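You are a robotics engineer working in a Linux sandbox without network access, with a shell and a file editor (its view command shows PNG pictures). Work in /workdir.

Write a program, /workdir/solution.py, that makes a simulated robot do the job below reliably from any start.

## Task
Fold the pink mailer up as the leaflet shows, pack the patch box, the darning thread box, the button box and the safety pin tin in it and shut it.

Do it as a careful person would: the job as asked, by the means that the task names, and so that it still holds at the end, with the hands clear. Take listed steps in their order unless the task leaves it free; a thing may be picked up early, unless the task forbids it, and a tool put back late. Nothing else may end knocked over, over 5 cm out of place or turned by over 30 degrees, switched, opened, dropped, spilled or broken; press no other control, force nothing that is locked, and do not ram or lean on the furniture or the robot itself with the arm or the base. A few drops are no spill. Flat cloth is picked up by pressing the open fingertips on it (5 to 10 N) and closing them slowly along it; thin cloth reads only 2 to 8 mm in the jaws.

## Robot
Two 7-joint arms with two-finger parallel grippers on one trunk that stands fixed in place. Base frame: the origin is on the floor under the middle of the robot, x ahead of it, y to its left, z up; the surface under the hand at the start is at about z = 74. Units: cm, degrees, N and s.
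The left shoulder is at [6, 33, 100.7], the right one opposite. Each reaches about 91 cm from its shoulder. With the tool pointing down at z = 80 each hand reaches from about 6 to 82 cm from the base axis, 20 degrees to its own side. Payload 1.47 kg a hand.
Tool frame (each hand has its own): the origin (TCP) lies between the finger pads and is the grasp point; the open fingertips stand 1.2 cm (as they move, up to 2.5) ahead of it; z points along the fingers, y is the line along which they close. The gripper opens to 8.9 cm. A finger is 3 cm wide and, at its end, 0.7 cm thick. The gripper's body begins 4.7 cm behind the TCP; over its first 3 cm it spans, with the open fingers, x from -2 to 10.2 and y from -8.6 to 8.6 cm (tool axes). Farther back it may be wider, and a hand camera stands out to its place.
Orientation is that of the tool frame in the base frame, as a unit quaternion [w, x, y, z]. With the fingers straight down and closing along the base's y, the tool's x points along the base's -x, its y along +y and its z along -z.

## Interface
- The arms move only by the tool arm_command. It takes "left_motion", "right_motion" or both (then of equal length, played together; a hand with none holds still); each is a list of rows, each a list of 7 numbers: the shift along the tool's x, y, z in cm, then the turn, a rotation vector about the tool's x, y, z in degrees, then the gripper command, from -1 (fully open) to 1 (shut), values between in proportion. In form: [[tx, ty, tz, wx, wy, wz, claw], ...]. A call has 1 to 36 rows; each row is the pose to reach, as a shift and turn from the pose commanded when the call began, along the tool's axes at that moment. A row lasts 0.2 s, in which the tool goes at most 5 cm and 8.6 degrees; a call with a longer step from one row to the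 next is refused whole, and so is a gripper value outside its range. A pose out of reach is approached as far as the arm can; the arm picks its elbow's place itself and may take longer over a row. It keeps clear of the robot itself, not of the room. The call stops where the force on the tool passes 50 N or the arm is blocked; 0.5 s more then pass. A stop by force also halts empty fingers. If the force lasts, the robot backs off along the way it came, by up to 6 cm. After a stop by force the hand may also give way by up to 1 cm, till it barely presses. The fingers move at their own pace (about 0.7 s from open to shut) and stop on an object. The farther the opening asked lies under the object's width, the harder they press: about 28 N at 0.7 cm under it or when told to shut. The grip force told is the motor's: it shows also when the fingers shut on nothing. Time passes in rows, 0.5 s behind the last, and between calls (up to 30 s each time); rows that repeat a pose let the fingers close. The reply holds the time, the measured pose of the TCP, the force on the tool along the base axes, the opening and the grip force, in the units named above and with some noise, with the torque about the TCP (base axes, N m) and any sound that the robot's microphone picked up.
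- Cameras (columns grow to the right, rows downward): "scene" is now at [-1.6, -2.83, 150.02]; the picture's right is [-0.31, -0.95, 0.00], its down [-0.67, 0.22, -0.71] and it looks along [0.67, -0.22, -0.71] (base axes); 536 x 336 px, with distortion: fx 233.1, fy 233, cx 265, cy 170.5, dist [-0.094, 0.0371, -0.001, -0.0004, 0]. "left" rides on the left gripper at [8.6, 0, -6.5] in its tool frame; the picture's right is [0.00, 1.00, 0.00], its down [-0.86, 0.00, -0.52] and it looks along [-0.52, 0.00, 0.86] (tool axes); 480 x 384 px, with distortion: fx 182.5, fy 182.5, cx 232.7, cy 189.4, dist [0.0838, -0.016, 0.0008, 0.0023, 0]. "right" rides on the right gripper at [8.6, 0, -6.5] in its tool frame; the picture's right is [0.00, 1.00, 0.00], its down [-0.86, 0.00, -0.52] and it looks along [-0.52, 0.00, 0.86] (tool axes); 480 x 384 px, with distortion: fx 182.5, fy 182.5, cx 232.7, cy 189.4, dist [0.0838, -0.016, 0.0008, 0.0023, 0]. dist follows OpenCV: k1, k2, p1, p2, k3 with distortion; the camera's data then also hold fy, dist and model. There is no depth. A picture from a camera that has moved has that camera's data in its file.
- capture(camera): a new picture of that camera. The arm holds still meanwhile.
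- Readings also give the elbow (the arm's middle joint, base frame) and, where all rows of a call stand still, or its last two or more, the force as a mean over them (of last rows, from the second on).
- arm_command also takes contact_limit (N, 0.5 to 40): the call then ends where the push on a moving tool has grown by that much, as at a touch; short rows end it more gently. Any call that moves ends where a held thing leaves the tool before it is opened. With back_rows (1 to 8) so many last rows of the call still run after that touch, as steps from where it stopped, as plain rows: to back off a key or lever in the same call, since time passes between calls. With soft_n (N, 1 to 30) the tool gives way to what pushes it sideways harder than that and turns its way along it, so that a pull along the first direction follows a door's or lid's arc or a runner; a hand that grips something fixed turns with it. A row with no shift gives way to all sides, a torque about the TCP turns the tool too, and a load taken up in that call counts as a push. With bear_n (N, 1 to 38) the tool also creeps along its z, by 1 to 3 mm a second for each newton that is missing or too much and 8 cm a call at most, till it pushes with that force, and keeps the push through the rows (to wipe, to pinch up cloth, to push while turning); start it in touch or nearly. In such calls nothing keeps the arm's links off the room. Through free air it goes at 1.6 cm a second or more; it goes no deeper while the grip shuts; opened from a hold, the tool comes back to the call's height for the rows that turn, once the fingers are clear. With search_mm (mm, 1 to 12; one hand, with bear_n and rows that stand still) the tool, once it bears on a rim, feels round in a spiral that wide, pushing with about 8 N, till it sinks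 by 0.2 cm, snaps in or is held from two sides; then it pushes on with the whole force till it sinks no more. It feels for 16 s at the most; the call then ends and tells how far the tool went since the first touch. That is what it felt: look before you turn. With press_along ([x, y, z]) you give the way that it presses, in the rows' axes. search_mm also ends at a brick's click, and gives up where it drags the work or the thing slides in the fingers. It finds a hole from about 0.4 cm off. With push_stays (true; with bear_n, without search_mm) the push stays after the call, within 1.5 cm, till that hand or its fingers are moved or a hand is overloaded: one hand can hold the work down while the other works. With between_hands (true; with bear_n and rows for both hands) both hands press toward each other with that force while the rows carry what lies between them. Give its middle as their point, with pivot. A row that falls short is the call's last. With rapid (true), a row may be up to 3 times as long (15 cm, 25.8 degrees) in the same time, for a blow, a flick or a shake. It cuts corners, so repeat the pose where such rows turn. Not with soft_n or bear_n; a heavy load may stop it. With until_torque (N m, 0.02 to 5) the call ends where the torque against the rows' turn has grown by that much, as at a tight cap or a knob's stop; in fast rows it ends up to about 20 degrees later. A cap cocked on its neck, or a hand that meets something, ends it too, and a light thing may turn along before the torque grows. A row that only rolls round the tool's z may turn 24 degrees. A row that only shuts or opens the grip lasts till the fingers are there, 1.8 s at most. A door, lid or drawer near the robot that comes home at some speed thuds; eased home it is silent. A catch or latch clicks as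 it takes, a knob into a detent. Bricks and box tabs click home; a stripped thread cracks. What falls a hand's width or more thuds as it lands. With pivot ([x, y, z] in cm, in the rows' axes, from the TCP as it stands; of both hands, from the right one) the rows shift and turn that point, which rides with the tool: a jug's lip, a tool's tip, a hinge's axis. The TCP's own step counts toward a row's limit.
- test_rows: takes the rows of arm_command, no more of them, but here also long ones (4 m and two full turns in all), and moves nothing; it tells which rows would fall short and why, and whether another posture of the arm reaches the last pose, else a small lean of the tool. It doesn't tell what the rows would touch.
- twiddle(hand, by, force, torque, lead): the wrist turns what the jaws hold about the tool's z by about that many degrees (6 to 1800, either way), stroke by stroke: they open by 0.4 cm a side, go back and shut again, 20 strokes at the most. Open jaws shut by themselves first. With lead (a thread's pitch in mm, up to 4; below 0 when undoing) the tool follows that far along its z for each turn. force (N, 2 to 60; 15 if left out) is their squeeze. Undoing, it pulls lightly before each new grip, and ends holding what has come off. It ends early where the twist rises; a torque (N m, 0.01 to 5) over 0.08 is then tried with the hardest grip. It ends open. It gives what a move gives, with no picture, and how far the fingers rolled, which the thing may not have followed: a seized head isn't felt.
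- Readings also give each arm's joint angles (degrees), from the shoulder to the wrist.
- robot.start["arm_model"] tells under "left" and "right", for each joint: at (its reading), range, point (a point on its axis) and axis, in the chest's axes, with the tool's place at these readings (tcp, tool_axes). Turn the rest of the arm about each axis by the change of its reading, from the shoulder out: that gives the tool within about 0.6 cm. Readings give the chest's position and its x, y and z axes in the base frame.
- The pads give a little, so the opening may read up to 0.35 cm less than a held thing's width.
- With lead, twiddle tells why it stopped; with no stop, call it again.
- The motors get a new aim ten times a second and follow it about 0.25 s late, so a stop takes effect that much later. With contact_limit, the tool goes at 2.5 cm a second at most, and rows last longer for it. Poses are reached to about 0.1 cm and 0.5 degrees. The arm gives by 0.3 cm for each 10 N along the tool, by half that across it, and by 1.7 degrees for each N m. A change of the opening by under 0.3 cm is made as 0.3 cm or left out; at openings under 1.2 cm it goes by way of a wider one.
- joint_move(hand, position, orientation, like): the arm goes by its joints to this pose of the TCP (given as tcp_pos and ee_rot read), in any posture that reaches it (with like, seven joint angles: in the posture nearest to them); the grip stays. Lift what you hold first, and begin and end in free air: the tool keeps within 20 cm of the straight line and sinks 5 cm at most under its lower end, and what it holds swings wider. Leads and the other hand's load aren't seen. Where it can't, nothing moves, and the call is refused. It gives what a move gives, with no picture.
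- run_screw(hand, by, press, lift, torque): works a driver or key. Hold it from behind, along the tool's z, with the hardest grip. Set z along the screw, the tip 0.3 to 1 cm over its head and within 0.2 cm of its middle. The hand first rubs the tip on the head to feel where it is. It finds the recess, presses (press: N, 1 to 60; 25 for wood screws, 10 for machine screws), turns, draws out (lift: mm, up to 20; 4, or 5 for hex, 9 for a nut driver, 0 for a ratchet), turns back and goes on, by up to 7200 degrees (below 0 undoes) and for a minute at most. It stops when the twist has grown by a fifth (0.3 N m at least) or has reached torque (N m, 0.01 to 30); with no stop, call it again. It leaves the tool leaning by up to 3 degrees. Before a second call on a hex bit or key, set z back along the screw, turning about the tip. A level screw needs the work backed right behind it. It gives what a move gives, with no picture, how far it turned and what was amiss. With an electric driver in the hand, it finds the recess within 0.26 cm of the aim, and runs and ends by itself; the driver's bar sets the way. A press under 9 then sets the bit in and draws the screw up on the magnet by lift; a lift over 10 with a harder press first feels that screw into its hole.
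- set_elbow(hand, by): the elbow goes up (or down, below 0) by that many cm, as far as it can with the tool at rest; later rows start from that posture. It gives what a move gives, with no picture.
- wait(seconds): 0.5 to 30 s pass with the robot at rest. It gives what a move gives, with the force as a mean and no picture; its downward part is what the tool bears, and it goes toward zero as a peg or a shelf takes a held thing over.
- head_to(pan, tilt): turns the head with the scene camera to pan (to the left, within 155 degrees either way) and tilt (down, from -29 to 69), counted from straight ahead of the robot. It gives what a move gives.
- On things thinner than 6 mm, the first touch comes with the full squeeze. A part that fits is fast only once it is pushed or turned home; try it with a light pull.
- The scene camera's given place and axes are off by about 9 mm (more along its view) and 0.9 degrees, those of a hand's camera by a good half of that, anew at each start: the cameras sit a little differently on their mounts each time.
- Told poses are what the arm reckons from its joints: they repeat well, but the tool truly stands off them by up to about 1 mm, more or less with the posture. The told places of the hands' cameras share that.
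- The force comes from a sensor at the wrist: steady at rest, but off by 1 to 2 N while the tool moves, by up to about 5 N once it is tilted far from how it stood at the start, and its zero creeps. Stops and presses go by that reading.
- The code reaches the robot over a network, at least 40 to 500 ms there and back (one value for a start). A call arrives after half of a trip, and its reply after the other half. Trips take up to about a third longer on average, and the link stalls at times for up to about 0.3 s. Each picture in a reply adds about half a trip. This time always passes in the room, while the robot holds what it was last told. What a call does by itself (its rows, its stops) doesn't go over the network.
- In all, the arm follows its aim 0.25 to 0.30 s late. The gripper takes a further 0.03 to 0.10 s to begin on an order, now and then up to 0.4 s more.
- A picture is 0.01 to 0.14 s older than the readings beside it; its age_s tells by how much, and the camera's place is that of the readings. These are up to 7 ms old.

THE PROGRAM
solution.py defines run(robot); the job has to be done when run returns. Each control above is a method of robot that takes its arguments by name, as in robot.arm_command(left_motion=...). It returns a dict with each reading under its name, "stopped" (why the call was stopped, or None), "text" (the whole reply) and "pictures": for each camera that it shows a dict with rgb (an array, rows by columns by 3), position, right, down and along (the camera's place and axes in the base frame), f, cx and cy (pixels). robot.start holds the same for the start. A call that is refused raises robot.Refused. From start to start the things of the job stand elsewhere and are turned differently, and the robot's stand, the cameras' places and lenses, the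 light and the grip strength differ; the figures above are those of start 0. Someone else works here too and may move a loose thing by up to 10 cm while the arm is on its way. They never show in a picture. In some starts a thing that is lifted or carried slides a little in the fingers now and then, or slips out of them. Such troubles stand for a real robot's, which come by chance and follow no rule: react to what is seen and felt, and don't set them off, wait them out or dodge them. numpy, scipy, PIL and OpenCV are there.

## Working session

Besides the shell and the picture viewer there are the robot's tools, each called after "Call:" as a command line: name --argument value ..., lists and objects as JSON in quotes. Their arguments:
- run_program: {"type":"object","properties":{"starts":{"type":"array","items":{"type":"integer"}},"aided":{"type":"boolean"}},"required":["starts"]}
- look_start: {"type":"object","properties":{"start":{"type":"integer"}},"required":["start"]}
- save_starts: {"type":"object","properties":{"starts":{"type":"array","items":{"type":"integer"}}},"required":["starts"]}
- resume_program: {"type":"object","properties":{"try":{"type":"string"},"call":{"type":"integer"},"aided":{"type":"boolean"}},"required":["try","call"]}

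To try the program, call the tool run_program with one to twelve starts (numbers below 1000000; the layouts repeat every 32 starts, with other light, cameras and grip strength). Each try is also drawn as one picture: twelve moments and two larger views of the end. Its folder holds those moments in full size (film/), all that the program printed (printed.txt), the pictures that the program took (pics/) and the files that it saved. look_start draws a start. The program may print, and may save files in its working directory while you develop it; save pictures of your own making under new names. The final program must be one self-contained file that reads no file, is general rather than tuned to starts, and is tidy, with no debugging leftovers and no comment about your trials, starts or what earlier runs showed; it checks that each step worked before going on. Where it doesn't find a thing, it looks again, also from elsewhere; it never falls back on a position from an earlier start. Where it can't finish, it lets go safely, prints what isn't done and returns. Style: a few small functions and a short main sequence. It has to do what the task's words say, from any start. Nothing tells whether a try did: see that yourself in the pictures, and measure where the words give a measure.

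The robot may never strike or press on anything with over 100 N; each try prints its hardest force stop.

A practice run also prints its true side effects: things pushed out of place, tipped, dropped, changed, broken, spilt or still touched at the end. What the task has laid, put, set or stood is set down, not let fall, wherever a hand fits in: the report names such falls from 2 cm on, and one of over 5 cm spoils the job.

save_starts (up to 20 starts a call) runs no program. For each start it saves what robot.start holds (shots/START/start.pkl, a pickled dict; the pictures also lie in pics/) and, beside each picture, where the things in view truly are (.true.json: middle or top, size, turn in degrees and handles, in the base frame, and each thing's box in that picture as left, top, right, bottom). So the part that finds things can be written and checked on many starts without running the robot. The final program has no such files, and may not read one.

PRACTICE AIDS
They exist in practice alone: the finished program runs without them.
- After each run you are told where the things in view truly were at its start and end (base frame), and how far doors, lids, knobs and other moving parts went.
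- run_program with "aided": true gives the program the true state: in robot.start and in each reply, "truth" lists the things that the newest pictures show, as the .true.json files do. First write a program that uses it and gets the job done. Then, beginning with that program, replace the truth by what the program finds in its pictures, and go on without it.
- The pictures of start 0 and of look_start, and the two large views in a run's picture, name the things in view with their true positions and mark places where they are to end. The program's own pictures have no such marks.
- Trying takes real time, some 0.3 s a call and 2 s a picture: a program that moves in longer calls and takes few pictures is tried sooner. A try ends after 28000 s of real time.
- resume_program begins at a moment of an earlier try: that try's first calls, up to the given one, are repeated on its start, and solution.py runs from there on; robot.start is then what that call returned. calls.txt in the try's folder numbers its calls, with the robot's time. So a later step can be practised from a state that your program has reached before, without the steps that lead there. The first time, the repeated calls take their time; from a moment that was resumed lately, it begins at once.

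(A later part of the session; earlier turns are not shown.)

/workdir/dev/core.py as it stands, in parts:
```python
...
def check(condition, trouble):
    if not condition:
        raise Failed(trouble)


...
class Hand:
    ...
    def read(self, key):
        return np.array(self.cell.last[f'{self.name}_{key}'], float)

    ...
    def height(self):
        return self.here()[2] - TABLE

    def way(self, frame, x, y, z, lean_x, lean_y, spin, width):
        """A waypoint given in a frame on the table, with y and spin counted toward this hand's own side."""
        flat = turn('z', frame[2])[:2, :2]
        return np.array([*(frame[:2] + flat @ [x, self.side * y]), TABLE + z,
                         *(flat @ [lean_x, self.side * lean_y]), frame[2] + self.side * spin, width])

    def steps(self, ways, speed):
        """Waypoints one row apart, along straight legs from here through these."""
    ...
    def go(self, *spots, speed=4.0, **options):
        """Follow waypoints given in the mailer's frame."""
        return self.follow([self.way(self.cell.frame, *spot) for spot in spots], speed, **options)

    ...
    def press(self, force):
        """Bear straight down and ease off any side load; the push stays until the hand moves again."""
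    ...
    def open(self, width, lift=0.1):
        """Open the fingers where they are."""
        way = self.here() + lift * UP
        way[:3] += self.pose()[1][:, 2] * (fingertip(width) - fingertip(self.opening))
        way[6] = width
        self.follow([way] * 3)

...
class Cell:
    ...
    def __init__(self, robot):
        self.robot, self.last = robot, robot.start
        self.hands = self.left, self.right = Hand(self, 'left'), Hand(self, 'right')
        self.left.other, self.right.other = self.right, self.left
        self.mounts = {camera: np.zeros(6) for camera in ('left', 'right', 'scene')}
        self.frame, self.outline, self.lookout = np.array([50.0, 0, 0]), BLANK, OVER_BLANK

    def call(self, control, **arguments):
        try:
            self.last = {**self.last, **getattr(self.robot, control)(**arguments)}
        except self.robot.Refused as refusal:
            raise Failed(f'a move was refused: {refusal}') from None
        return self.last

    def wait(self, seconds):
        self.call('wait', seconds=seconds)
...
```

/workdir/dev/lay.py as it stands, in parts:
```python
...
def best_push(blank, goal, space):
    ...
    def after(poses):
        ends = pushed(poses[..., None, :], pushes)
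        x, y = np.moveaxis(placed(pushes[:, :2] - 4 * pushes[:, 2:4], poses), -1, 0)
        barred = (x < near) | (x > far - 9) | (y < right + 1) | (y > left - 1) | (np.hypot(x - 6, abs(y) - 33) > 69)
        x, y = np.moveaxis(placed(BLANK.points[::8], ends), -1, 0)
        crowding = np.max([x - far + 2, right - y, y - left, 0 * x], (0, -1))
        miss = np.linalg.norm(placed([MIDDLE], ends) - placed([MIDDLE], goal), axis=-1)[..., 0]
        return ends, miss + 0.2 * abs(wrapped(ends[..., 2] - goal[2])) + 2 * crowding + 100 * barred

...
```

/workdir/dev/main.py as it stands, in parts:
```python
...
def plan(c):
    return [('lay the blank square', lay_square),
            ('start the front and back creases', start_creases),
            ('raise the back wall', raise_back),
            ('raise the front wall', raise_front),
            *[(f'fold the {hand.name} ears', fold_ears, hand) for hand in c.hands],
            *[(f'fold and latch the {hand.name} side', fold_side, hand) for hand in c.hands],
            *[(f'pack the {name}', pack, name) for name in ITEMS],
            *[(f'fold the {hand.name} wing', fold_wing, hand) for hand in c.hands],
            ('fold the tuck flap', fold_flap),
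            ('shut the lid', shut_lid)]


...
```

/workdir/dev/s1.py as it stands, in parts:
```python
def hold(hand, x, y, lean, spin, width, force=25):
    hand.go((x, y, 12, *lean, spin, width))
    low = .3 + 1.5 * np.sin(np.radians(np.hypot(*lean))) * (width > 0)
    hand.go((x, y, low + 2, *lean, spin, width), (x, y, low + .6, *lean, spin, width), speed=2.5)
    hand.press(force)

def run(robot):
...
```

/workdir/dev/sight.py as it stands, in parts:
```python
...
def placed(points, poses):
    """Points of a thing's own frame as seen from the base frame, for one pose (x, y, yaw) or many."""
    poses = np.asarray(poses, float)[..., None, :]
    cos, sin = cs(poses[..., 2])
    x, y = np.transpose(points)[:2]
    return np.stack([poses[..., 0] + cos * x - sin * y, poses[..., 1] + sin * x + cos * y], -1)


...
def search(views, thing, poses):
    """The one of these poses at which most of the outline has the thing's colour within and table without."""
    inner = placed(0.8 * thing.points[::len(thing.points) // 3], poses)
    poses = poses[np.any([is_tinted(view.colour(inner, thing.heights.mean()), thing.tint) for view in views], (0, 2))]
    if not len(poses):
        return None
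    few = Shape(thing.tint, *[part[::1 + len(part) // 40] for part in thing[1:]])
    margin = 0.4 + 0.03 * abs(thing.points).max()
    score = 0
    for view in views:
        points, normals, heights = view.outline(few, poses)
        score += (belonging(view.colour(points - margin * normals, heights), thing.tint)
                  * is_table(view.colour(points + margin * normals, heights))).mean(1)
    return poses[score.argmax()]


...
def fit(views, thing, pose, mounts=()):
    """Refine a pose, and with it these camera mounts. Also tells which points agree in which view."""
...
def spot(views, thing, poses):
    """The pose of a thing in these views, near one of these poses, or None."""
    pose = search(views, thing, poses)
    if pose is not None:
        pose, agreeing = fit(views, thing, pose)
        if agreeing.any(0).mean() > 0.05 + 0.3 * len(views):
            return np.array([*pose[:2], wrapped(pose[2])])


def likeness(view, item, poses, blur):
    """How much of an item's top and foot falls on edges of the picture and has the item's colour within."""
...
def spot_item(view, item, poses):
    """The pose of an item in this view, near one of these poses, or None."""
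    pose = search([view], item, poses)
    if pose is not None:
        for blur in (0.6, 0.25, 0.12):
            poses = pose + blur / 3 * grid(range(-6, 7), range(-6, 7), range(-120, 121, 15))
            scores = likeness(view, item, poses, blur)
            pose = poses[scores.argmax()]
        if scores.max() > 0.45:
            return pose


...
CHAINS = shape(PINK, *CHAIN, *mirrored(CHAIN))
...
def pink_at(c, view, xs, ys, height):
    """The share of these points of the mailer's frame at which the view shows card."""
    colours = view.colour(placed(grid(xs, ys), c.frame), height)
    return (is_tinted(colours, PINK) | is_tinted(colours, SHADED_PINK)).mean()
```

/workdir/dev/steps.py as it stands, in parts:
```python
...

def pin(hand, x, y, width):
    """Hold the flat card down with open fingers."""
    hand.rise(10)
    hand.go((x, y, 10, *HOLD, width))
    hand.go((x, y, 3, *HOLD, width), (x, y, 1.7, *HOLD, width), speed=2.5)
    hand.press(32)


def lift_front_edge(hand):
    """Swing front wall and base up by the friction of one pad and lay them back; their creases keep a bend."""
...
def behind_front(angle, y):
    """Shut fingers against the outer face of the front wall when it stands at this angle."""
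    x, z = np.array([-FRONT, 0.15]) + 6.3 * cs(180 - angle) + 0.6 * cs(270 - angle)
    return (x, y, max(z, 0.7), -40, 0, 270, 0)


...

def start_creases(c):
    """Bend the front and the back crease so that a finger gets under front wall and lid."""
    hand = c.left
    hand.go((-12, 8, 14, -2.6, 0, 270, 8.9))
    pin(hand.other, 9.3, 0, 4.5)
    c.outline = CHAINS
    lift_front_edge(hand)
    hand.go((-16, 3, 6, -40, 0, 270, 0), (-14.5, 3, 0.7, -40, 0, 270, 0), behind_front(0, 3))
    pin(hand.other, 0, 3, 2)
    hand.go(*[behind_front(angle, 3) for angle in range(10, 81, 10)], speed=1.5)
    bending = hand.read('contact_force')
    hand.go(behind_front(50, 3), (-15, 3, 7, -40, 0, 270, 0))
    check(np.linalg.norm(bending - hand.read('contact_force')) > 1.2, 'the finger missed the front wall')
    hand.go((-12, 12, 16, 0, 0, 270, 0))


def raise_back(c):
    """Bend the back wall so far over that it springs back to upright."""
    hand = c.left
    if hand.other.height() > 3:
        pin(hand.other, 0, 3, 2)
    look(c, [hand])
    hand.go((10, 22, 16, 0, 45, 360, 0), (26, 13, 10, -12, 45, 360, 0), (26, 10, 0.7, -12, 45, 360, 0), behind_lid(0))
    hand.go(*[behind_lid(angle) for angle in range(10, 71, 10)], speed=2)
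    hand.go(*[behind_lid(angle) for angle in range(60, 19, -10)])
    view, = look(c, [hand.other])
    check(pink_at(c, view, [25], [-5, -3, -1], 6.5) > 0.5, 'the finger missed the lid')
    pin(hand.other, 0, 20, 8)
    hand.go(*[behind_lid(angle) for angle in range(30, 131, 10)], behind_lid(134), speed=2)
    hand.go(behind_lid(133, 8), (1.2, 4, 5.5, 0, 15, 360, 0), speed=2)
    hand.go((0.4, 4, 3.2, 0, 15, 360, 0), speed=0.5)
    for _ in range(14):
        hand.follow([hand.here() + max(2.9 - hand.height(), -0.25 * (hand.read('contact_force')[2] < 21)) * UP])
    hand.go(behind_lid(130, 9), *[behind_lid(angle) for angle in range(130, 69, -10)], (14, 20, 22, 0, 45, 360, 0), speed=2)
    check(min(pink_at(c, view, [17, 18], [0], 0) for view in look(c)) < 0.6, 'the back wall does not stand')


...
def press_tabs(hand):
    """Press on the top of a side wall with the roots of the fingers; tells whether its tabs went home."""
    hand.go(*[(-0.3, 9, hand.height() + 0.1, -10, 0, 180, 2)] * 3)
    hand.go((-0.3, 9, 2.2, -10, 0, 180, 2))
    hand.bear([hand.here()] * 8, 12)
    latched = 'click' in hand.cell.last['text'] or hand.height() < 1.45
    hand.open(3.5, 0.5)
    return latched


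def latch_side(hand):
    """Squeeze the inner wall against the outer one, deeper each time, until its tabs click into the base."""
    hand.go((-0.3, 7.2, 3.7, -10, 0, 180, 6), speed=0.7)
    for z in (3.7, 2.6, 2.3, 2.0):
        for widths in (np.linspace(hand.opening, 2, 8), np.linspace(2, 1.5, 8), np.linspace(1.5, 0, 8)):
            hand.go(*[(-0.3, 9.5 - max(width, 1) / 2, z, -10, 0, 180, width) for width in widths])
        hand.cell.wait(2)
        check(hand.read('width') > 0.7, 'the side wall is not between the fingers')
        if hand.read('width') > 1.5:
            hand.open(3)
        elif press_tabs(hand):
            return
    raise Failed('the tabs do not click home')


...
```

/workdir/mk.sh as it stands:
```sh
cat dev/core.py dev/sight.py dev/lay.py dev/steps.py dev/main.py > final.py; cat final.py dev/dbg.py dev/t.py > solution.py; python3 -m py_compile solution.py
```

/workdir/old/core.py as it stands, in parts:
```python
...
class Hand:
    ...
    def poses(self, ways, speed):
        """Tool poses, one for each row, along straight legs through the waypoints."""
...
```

View /workdir/tmp/m.png

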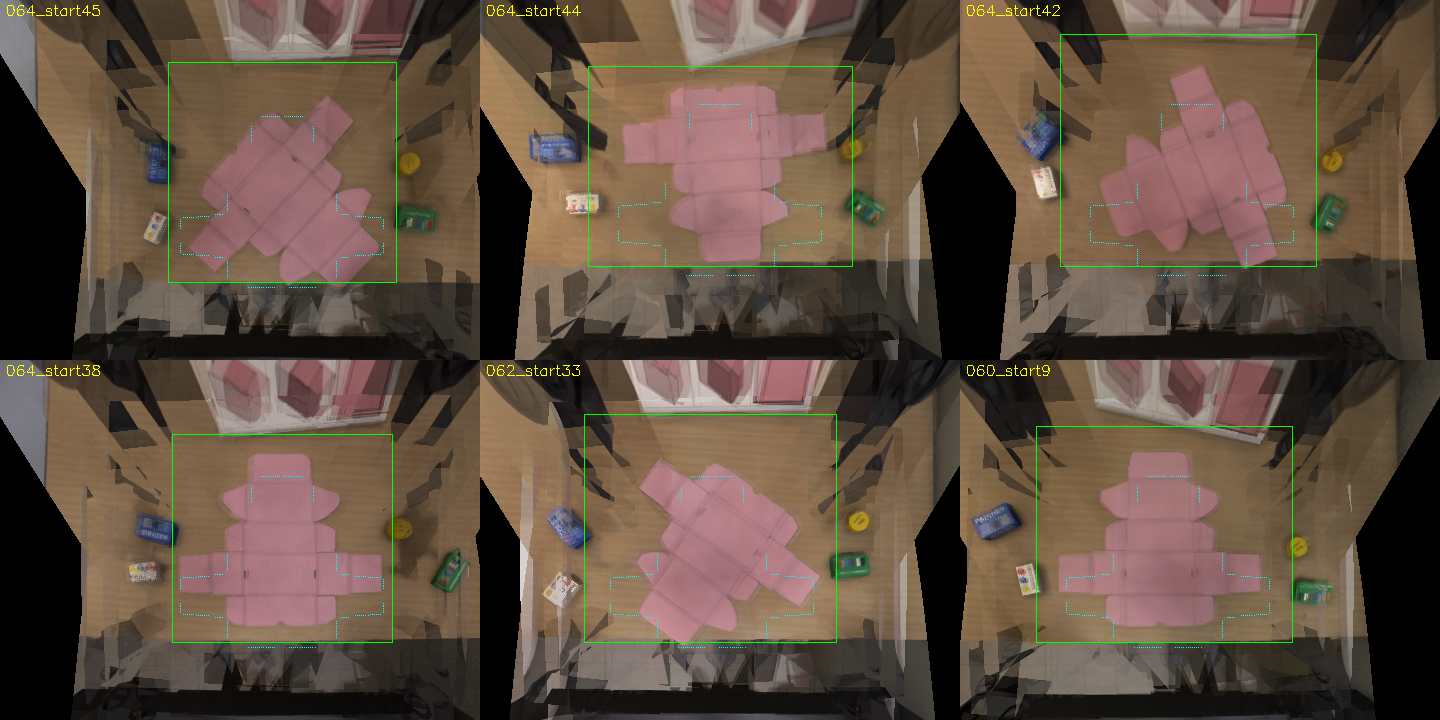

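```bash
cd /workdir; python3 - <<'EOF'
def sub(path,*pairs):
    s=open(path).read()
    for a,b in pairs:
        assert s.count(a)==1,(path,a,s.count(a))
        s=s.replace(a,b)
    open(path,'w').write(s)
open('dev/ed.py','w').write('''def sub(path,*pairs):
    s=open(path).read()
    for a,b in pairs:
        assert s.count(a)==1,(path,a,s.count(a))
        s=s.replace(a,b)
    open(path,'w').write(s)
''')
sub('dev/sight.py',
('''    """The one of these poses at which most of the outline has the thing's colour within and table without."""''',
 '''    """Those of these poses at which most of the outline has the thing's colour within and table without, best first."""'''),
('''    if not len(poses):
        return None
    few''','''    few'''),
("    return poses[score.argmax()]\n","    return poses[np.argsort(-score)[:100]]\n"),
('''    pose = search(views, thing, poses)
    if pose is not None:
        pose, agreeing = fit(views, thing, pose)
''','''    poses = search(views, thing, poses)
    if len(poses):
        pose, agreeing = fit(views, thing, poses[0])
'''),
('''    pose = search([view], item, poses)
    if pose is not None:
        for blur''','''    poses = search([view], item, poses)
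    if len(poses):
        pose = poses[likeness(view, item, poses, 0.6).argmax()]
        for blur'''))
sub('dev/lay.py',
('''        barred = (x < near) | (x > far - 9) | (y < right + 1) | (y > left - 1) | (np.hypot(x - 6, abs(y) - 33) > 69)
''','''        barred = (x < near) | (x > far - 9) | (y < right + 1) | (y > left - 1)
        shoulder = np.stack([6 + 0 * y, 33 * np.sign(y)], -1)
        for finger in (np.stack([x, y], -1), placed(pushes[:, None, :2], ends)[..., 0, :]):
            barred |= np.linalg.norm(finger - shoulder, axis=-1) > 69
'''))
sub('dev/sight.py',("    x, y = np.transpose(points)[:2]\n","    x, y = np.moveaxis(points, -1, 0)\n"))
sub('dev/core.py',
("        self.robot, self.last = robot, robot.start\n","        self.robot, self.last, self.clicks = robot, robot.start, 0\n"),
("from None\n        return self.last\n","from None\n        self.clicks += 'click' in self.last['text']\n        return self.last\n"))
sub('dev/steps.py',
('''def pin(hand, x, y, width):''','''def pin(hand, x, y, width, force=32):'''),
("    hand.press(32)\n","    hand.press(force)\n"),
('''def start_creases(c):
    """Bend the front and the back crease so that a finger gets under front wall and lid."""
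    hand = c.left
    hand.go((-12, 8, 14, -2.6, 0, 270, 8.9))
    pin(hand.other, 9.3, 0, 4.5)
    c.outline = CHAINS
    lift_front_edge(hand)
    hand.go((-16, 3, 6, -40, 0, 270, 0), (-14.5, 3, 0.7, -40, 0, 270, 0), behind_front(0, 3))
    pin(hand.other, 0, 3, 2)
''','''def start_back_crease(c):
    """Bend the back crease a little, so that a finger gets under front wall and lid."""
    c.left.go((-12, 8, 14, -2.6, 0, 270, 8.9))
    pin(c.right, 9.3, 0, 4.5)
    c.outline = CHAINS
    lift_front_edge(c.left)


def start_front_crease(c):
    hand = c.left
    hand.go((-16, 3, max(hand.height(), 6), -40, 0, 270, 0), (-16, 3, 6, -40, 0, 270, 0),
            (-14.5, 3, 0.7, -40, 0, 270, 0), behind_front(0, 3))
    pin(hand.other, 0, 3, 2, 24)
'''),
("        pin(hand.other, 0, 3, 2)\n    look","        pin(hand.other, 0, 3, 2, 24)\n    look"),
('''    check(pink_at(c, view, [25], [-5, -3, -1], 6.5) > 0.5, 'the finger missed the lid')''',
 '''    check(pink_at(c, view, [25], [-5, -3, -1], 6.5) > 0.5 or pink_at(c, view, [25], [-5, -3, -1], 0) < 0.5,
          'the finger missed the lid')'''),
('''    """Press on the top of a side wall with the roots of the fingers; tells whether its tabs went home."""''',
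 '''    """Press on the top of a side wall with the roots of the fingers; tells whether it went down all the way."""'''),
("    latched = 'click' in hand.cell.last['text'] or hand.height() < 1.45\n    hand.open(3.5, 0.5)\n    return latched\n",
 "    down = hand.height() < 1.45\n    hand.open(3.5, 0.5)\n    return down\n"),
("    hand.go((-0.3, 7.2, 3.7, -10, 0, 180, 6), speed=0.7)\n","    clicks = hand.cell.clicks\n    hand.go((-0.3, 7.2, 3.7, -10, 0, 180, 6), speed=0.7)\n"),
("        elif press_tabs(hand):\n","        elif press_tabs(hand) or hand.cell.clicks > clicks:\n"))
sub('dev/main.py',
("('start the front and back creases', start_creases),","('start the back crease', start_back_crease),\n            ('start the front crease', start_front_crease),"))
EOF
grep -n "placed(" dev/*.py | grep -v "dev/e\|lib0" | cut -c1-150; sh mk.sh; python3 tmp/it.py 058 060 062 064 2>&1 | tail -14;  python3 tmp/sim.py
```

```text
dev/lay.py:14:    middle = placed([MIDDLE], blank)[0]
dev/lay.py:40:    middle = placed([MIDDLE], blank)[0]
dev/lay.py:74:        x, y = np.moveaxis(placed(pushes[:, :2] - 4 * pushes[:, 2:4], poses), -1, 0)
dev/lay.py:77:        for finger in (np.stack([x, y], -1), placed(pushes[:, None, :2], ends)[..., 0, :]):
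dev/lay.py:79:        x, y = np.moveaxis(placed(BLANK.points[::8], ends), -1, 0)
dev/lay.py:81:        miss = np.linalg.norm(placed([MIDDLE], ends) - placed([MIDDLE], goal), axis=-1)[..., 0]
dev/lay.py:91:    finger = np.array([placed([push[:2] - back * push[2:4]], pose)[0]
dev/sight.py:34:def placed(points, poses):
dev/sight.py:82:        points = placed(thing.points, poses)
dev/sight.py:83:        normals = placed(thing.points + thing.normals, poses) - points
dev/sight.py:106:    inner = placed(0.8 * thing.points[::len(thing.points) // 3], poses)
dev/sight.py:234:    colours = view.colour(placed(grid(xs, ys), c.frame), height)
dev/top.py:14:    for p in placed(BLANK.points,work_place(sp)): cv2.circle(im,to(*p),0,(255,255,0))
('butt', 'find_item') 15 max [0.19 0.19 0.6 ] rms [0.12 0.11 0.4 ] score [0.67 0.69 0.7 ] ('062_start36', '280') 0.4
('butt', 'pick_up') 47 max [0.29 0.18 1.15] rms [0.12 0.08 0.45] score [0.63 0.66 0.66] ('058_start7', '288') 0.3
('darn', 'find_item') 19 max [0.29 0.28 0.75] rms [0.14 0.15 0.35] score [0.66 0.66 0.66] ('064_start38', '273') 0.4
('darn', 'pick_up') 50 max [0.35 0.35 1.25] rms [0.17 0.13 0.46] score [0.61 0.61 0.62] ('064_start38', '294') 0.3
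('patc', 'find_item') 15 max [0.2  0.24 1.2 ] rms [0.11 0.1  0.47] score [0.65 0.7  0.7 ] ('064_start44', '324') 0.4
('patc', 'pick_up') 45 max [0.3  0.16 1.  ] rms [0.12 0.09 0.42] score [0.7  0.71 0.77] ('062_start36', '239') 0.3
('safe', 'find_item') 14 max [0.33 0.26 0.  ] rms [0.15 0.13 0.  ] score [0.69 0.72 0.73] ('064_start40', '295') 0.3
('safe', 'pick_up') 43 max [0.51 0.44 0.  ] rms [0.17 0.2  0.  ] score [0.64 0.7  0.72] ('062_start33', '365') 0.3
darning thread box [(0.1, '058_start7', '305', [0, 0, 0]), (0.1, '062_start34', '250', [0, 0, 0]), (0.08, '062_start32', '288', [0, 0, 0])]
safety pin tin [(0.31, '060_start9', '216', [0, 0, 0]), (0.31, '060_start9', '264', [0, 0, 0]), (0.31, '062_start33', '334', [0, 0, 0])]
patch box [(0.23, '060_start26', '259', [0, 0, 0]), (0.22, '060_start9', '240', [0, 0, 0]), (0.21, '060_start9', '264', [0, 0, 0])]
button box [(0.35, '060_start26', '259', [0, 0, 0]), (0.35, '060_start9', '240', [0, 0, 0]), (0.35, '062_start32', '240', [0, 0, 0])]
0 [56.8 -5.   0. ] [ 38.5  95.5 -35.   28. ] [49. -3.  0.] 2 [47.9 -2.1 -0.7] -9 0.02
1 [ 61.7  -2.  145. ] [ 34.5  89.5 -28.   34. ] [46.  3.  0.] 8 [46.1  2.3  3.5] -9 0.02
2 [46.8  0.   0. ] [ 30.5  83.5 -34.   31. ] [46.  0.  0.] 0 [46.8  0.   0. ] -9 0.0
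3 [53.9 -9.6  6. ] [ 34.5  86.5 -47.   18. ] [ 46. -13.   0.] 4 [ 46.  -13.3  -2.2] -6.6 0.02
4 [51.7  6.6 10. ] [ 34.5  90.5 -31.   26. ] [46.  -2.5  0. ] 6 [46.1 -2.5  0.7] -7.4 0.02
5 [46.8 -1.  -5. ] [ 29.5  85.5 -30.   27. ] [46.  -1.5  0. ] 1 [46.1 -1.2 -1.8] -9 0.01
6 [ 51.8 -10.    0. ] [ 33.5  84.5 -38.   16. ] [ 46. -11.   0.] 3 [ 46.5 -10.7   1.5] -6.2 0.02
7 [56.8  2.1  1. ] [ 38.5  92.5 -34.   27. ] [49.  -3.5  0. ] 2 [50.  -4.5 -2.2] -9 0.01
8 [52.8 -9.2 23. ] [ 33.5  86.5 -37.   26. ] [46. -5.  0.] 3 [46.7 -5.   2.9] -9 0.02
9 [51.8 10.   0. ] [ 30.5  89.5 -22.   41. ] [46.  9.  0.] 2 [45.3  9.4  0.7] -9 0.02
10 [ 63.2  -5.9 111. ] [ 38.5  94.5 -28.   34. ] [49.  3.  0.] 8 [48.4  2.4 -3.5] -8.2 0.02
11 [51.9 -3.1 -4. ] [ 33.5  92.5 -35.   30. ] [46. -1.  0.] 3 [45.7 -0.2  1. ] -9 0.02
12 [  70.4   -1.2 -177. ] [ 39.5  89.5 -32.   30. ] [50. -1.  0.] 13 [49.6 -0.8  0.5] -3.0 0.02
13 [  58.9   -7.7 -133. ] [ 34.5  90.5 -39.   19. ] [ 46. -10.   0.] 11 [46.  -9.9  0.5] -7.7 0.02
14 [ 54.1  -8.2 -56. ] [ 27.5  82.5 -39.   19. ] [ 46. -10.   0.] 5 [ 45.6 -10.3  -1.2] -0.3 0.02
15 [56.7  1.1 29. ] [ 38.5  93.5 -34.   23. ] [49.  -5.5  0. ] 4 [49.3 -5.9  0.9] -3.8 0.01
16 [ 50.7 -16.  -47. ] [ 28.5  86.5 -41.   19. ] [ 46. -11.   0.] 4 [ 45.8 -11.2  -0.9] -9 0.02
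17 [51.8 -5.   0. ] [ 32.5  89.5 -33.   31. ] [46.  0.  0.] 3 [46.  -0.8  2.5] -9 0.01
18 [ 68.7   1.2 142. ] [ 38.5  94.5 -35.   38. ] [49.  0.  0.] 11 [48.8  0.1 -3.3] -7.0 0.02
19 [46.8  5.   0. ] [ 28.5  88.5 -26.   32. ] [46.  3.  0.] 1 [46.9  3.5 -3.6] -9 0.01
20 [46.8  0.   0. ] [ 28.5  84.5 -31.   28. ] [46.  -1.5  0. ] 0 [46.8  0.   0. ] -9 0.0
21 [ 51.8 -10.    0. ] [ 34.5  92.5 -38.   18. ] [ 46. -10.   0.] 2 [ 45.8 -10.7   0.8] -9 0.01
22 [51.8 -5.   0. ] [ 35.5  92.5 -38.   22. ] [46. -8.  0.] 3 [46.2 -7.9  0.8] -9 0.01
23 [56.7  0.3  3. ] [ 37.5  93.5 -28.   27. ] [48.  -0.5  0. ] 2 [49.  -1.1 -1. ] -9 0.01
24 [56.7  3.4 -4. ] [ 38.5  90.5 -25.   34. ] [49.   4.5  0. ] 2 [48.8  4.3 -0.8] -7.5 0.01
25 [51.9 -1.5 -6. ] [ 34.5  86.5 -33.   28. ] [46.  -2.5  0. ] 2 [45.4 -2.5  2.7] -9 0.01
26 [ 51.8  16.8 -58. ] [ 29.5  87.5 -24.   36. ] [46.  6.  0.] 4 [45.4  6.1 -3.2] -9 0.02
27 [46.8  3.8  0. ] [ 26.5  78.5 -31.   31. ] [44.5  0.   0. ] 2 [44.4 -0.9  3.8] -1.3 0.01
28 [ 62.5  -1.  122. ] [ 31.5  81.5 -27.   39. ] [46.  4.  0.] 7 [45.6  5.  -1.4] -1.9 0.02
29 [ 54.5  -5.7 -27. ] [ 34.5  90.5 -34.   35. ] [46.  0.  0.] 4 [47.  -1.   1.7] -3.9 0.02
30 [ 51.9  -4.7 -12. ] [ 29.5  80.5 -38.   27. ] [46. -4.  0.] 2 [47.4 -4.5  3.5] -2.4 0.01
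31 [41.8 -5.   0. ] [ 23.5  80.5 -36.   29. ] [46. -2.  0.] 2 [46.6 -2.  -2.7] -3.6 0.01
```

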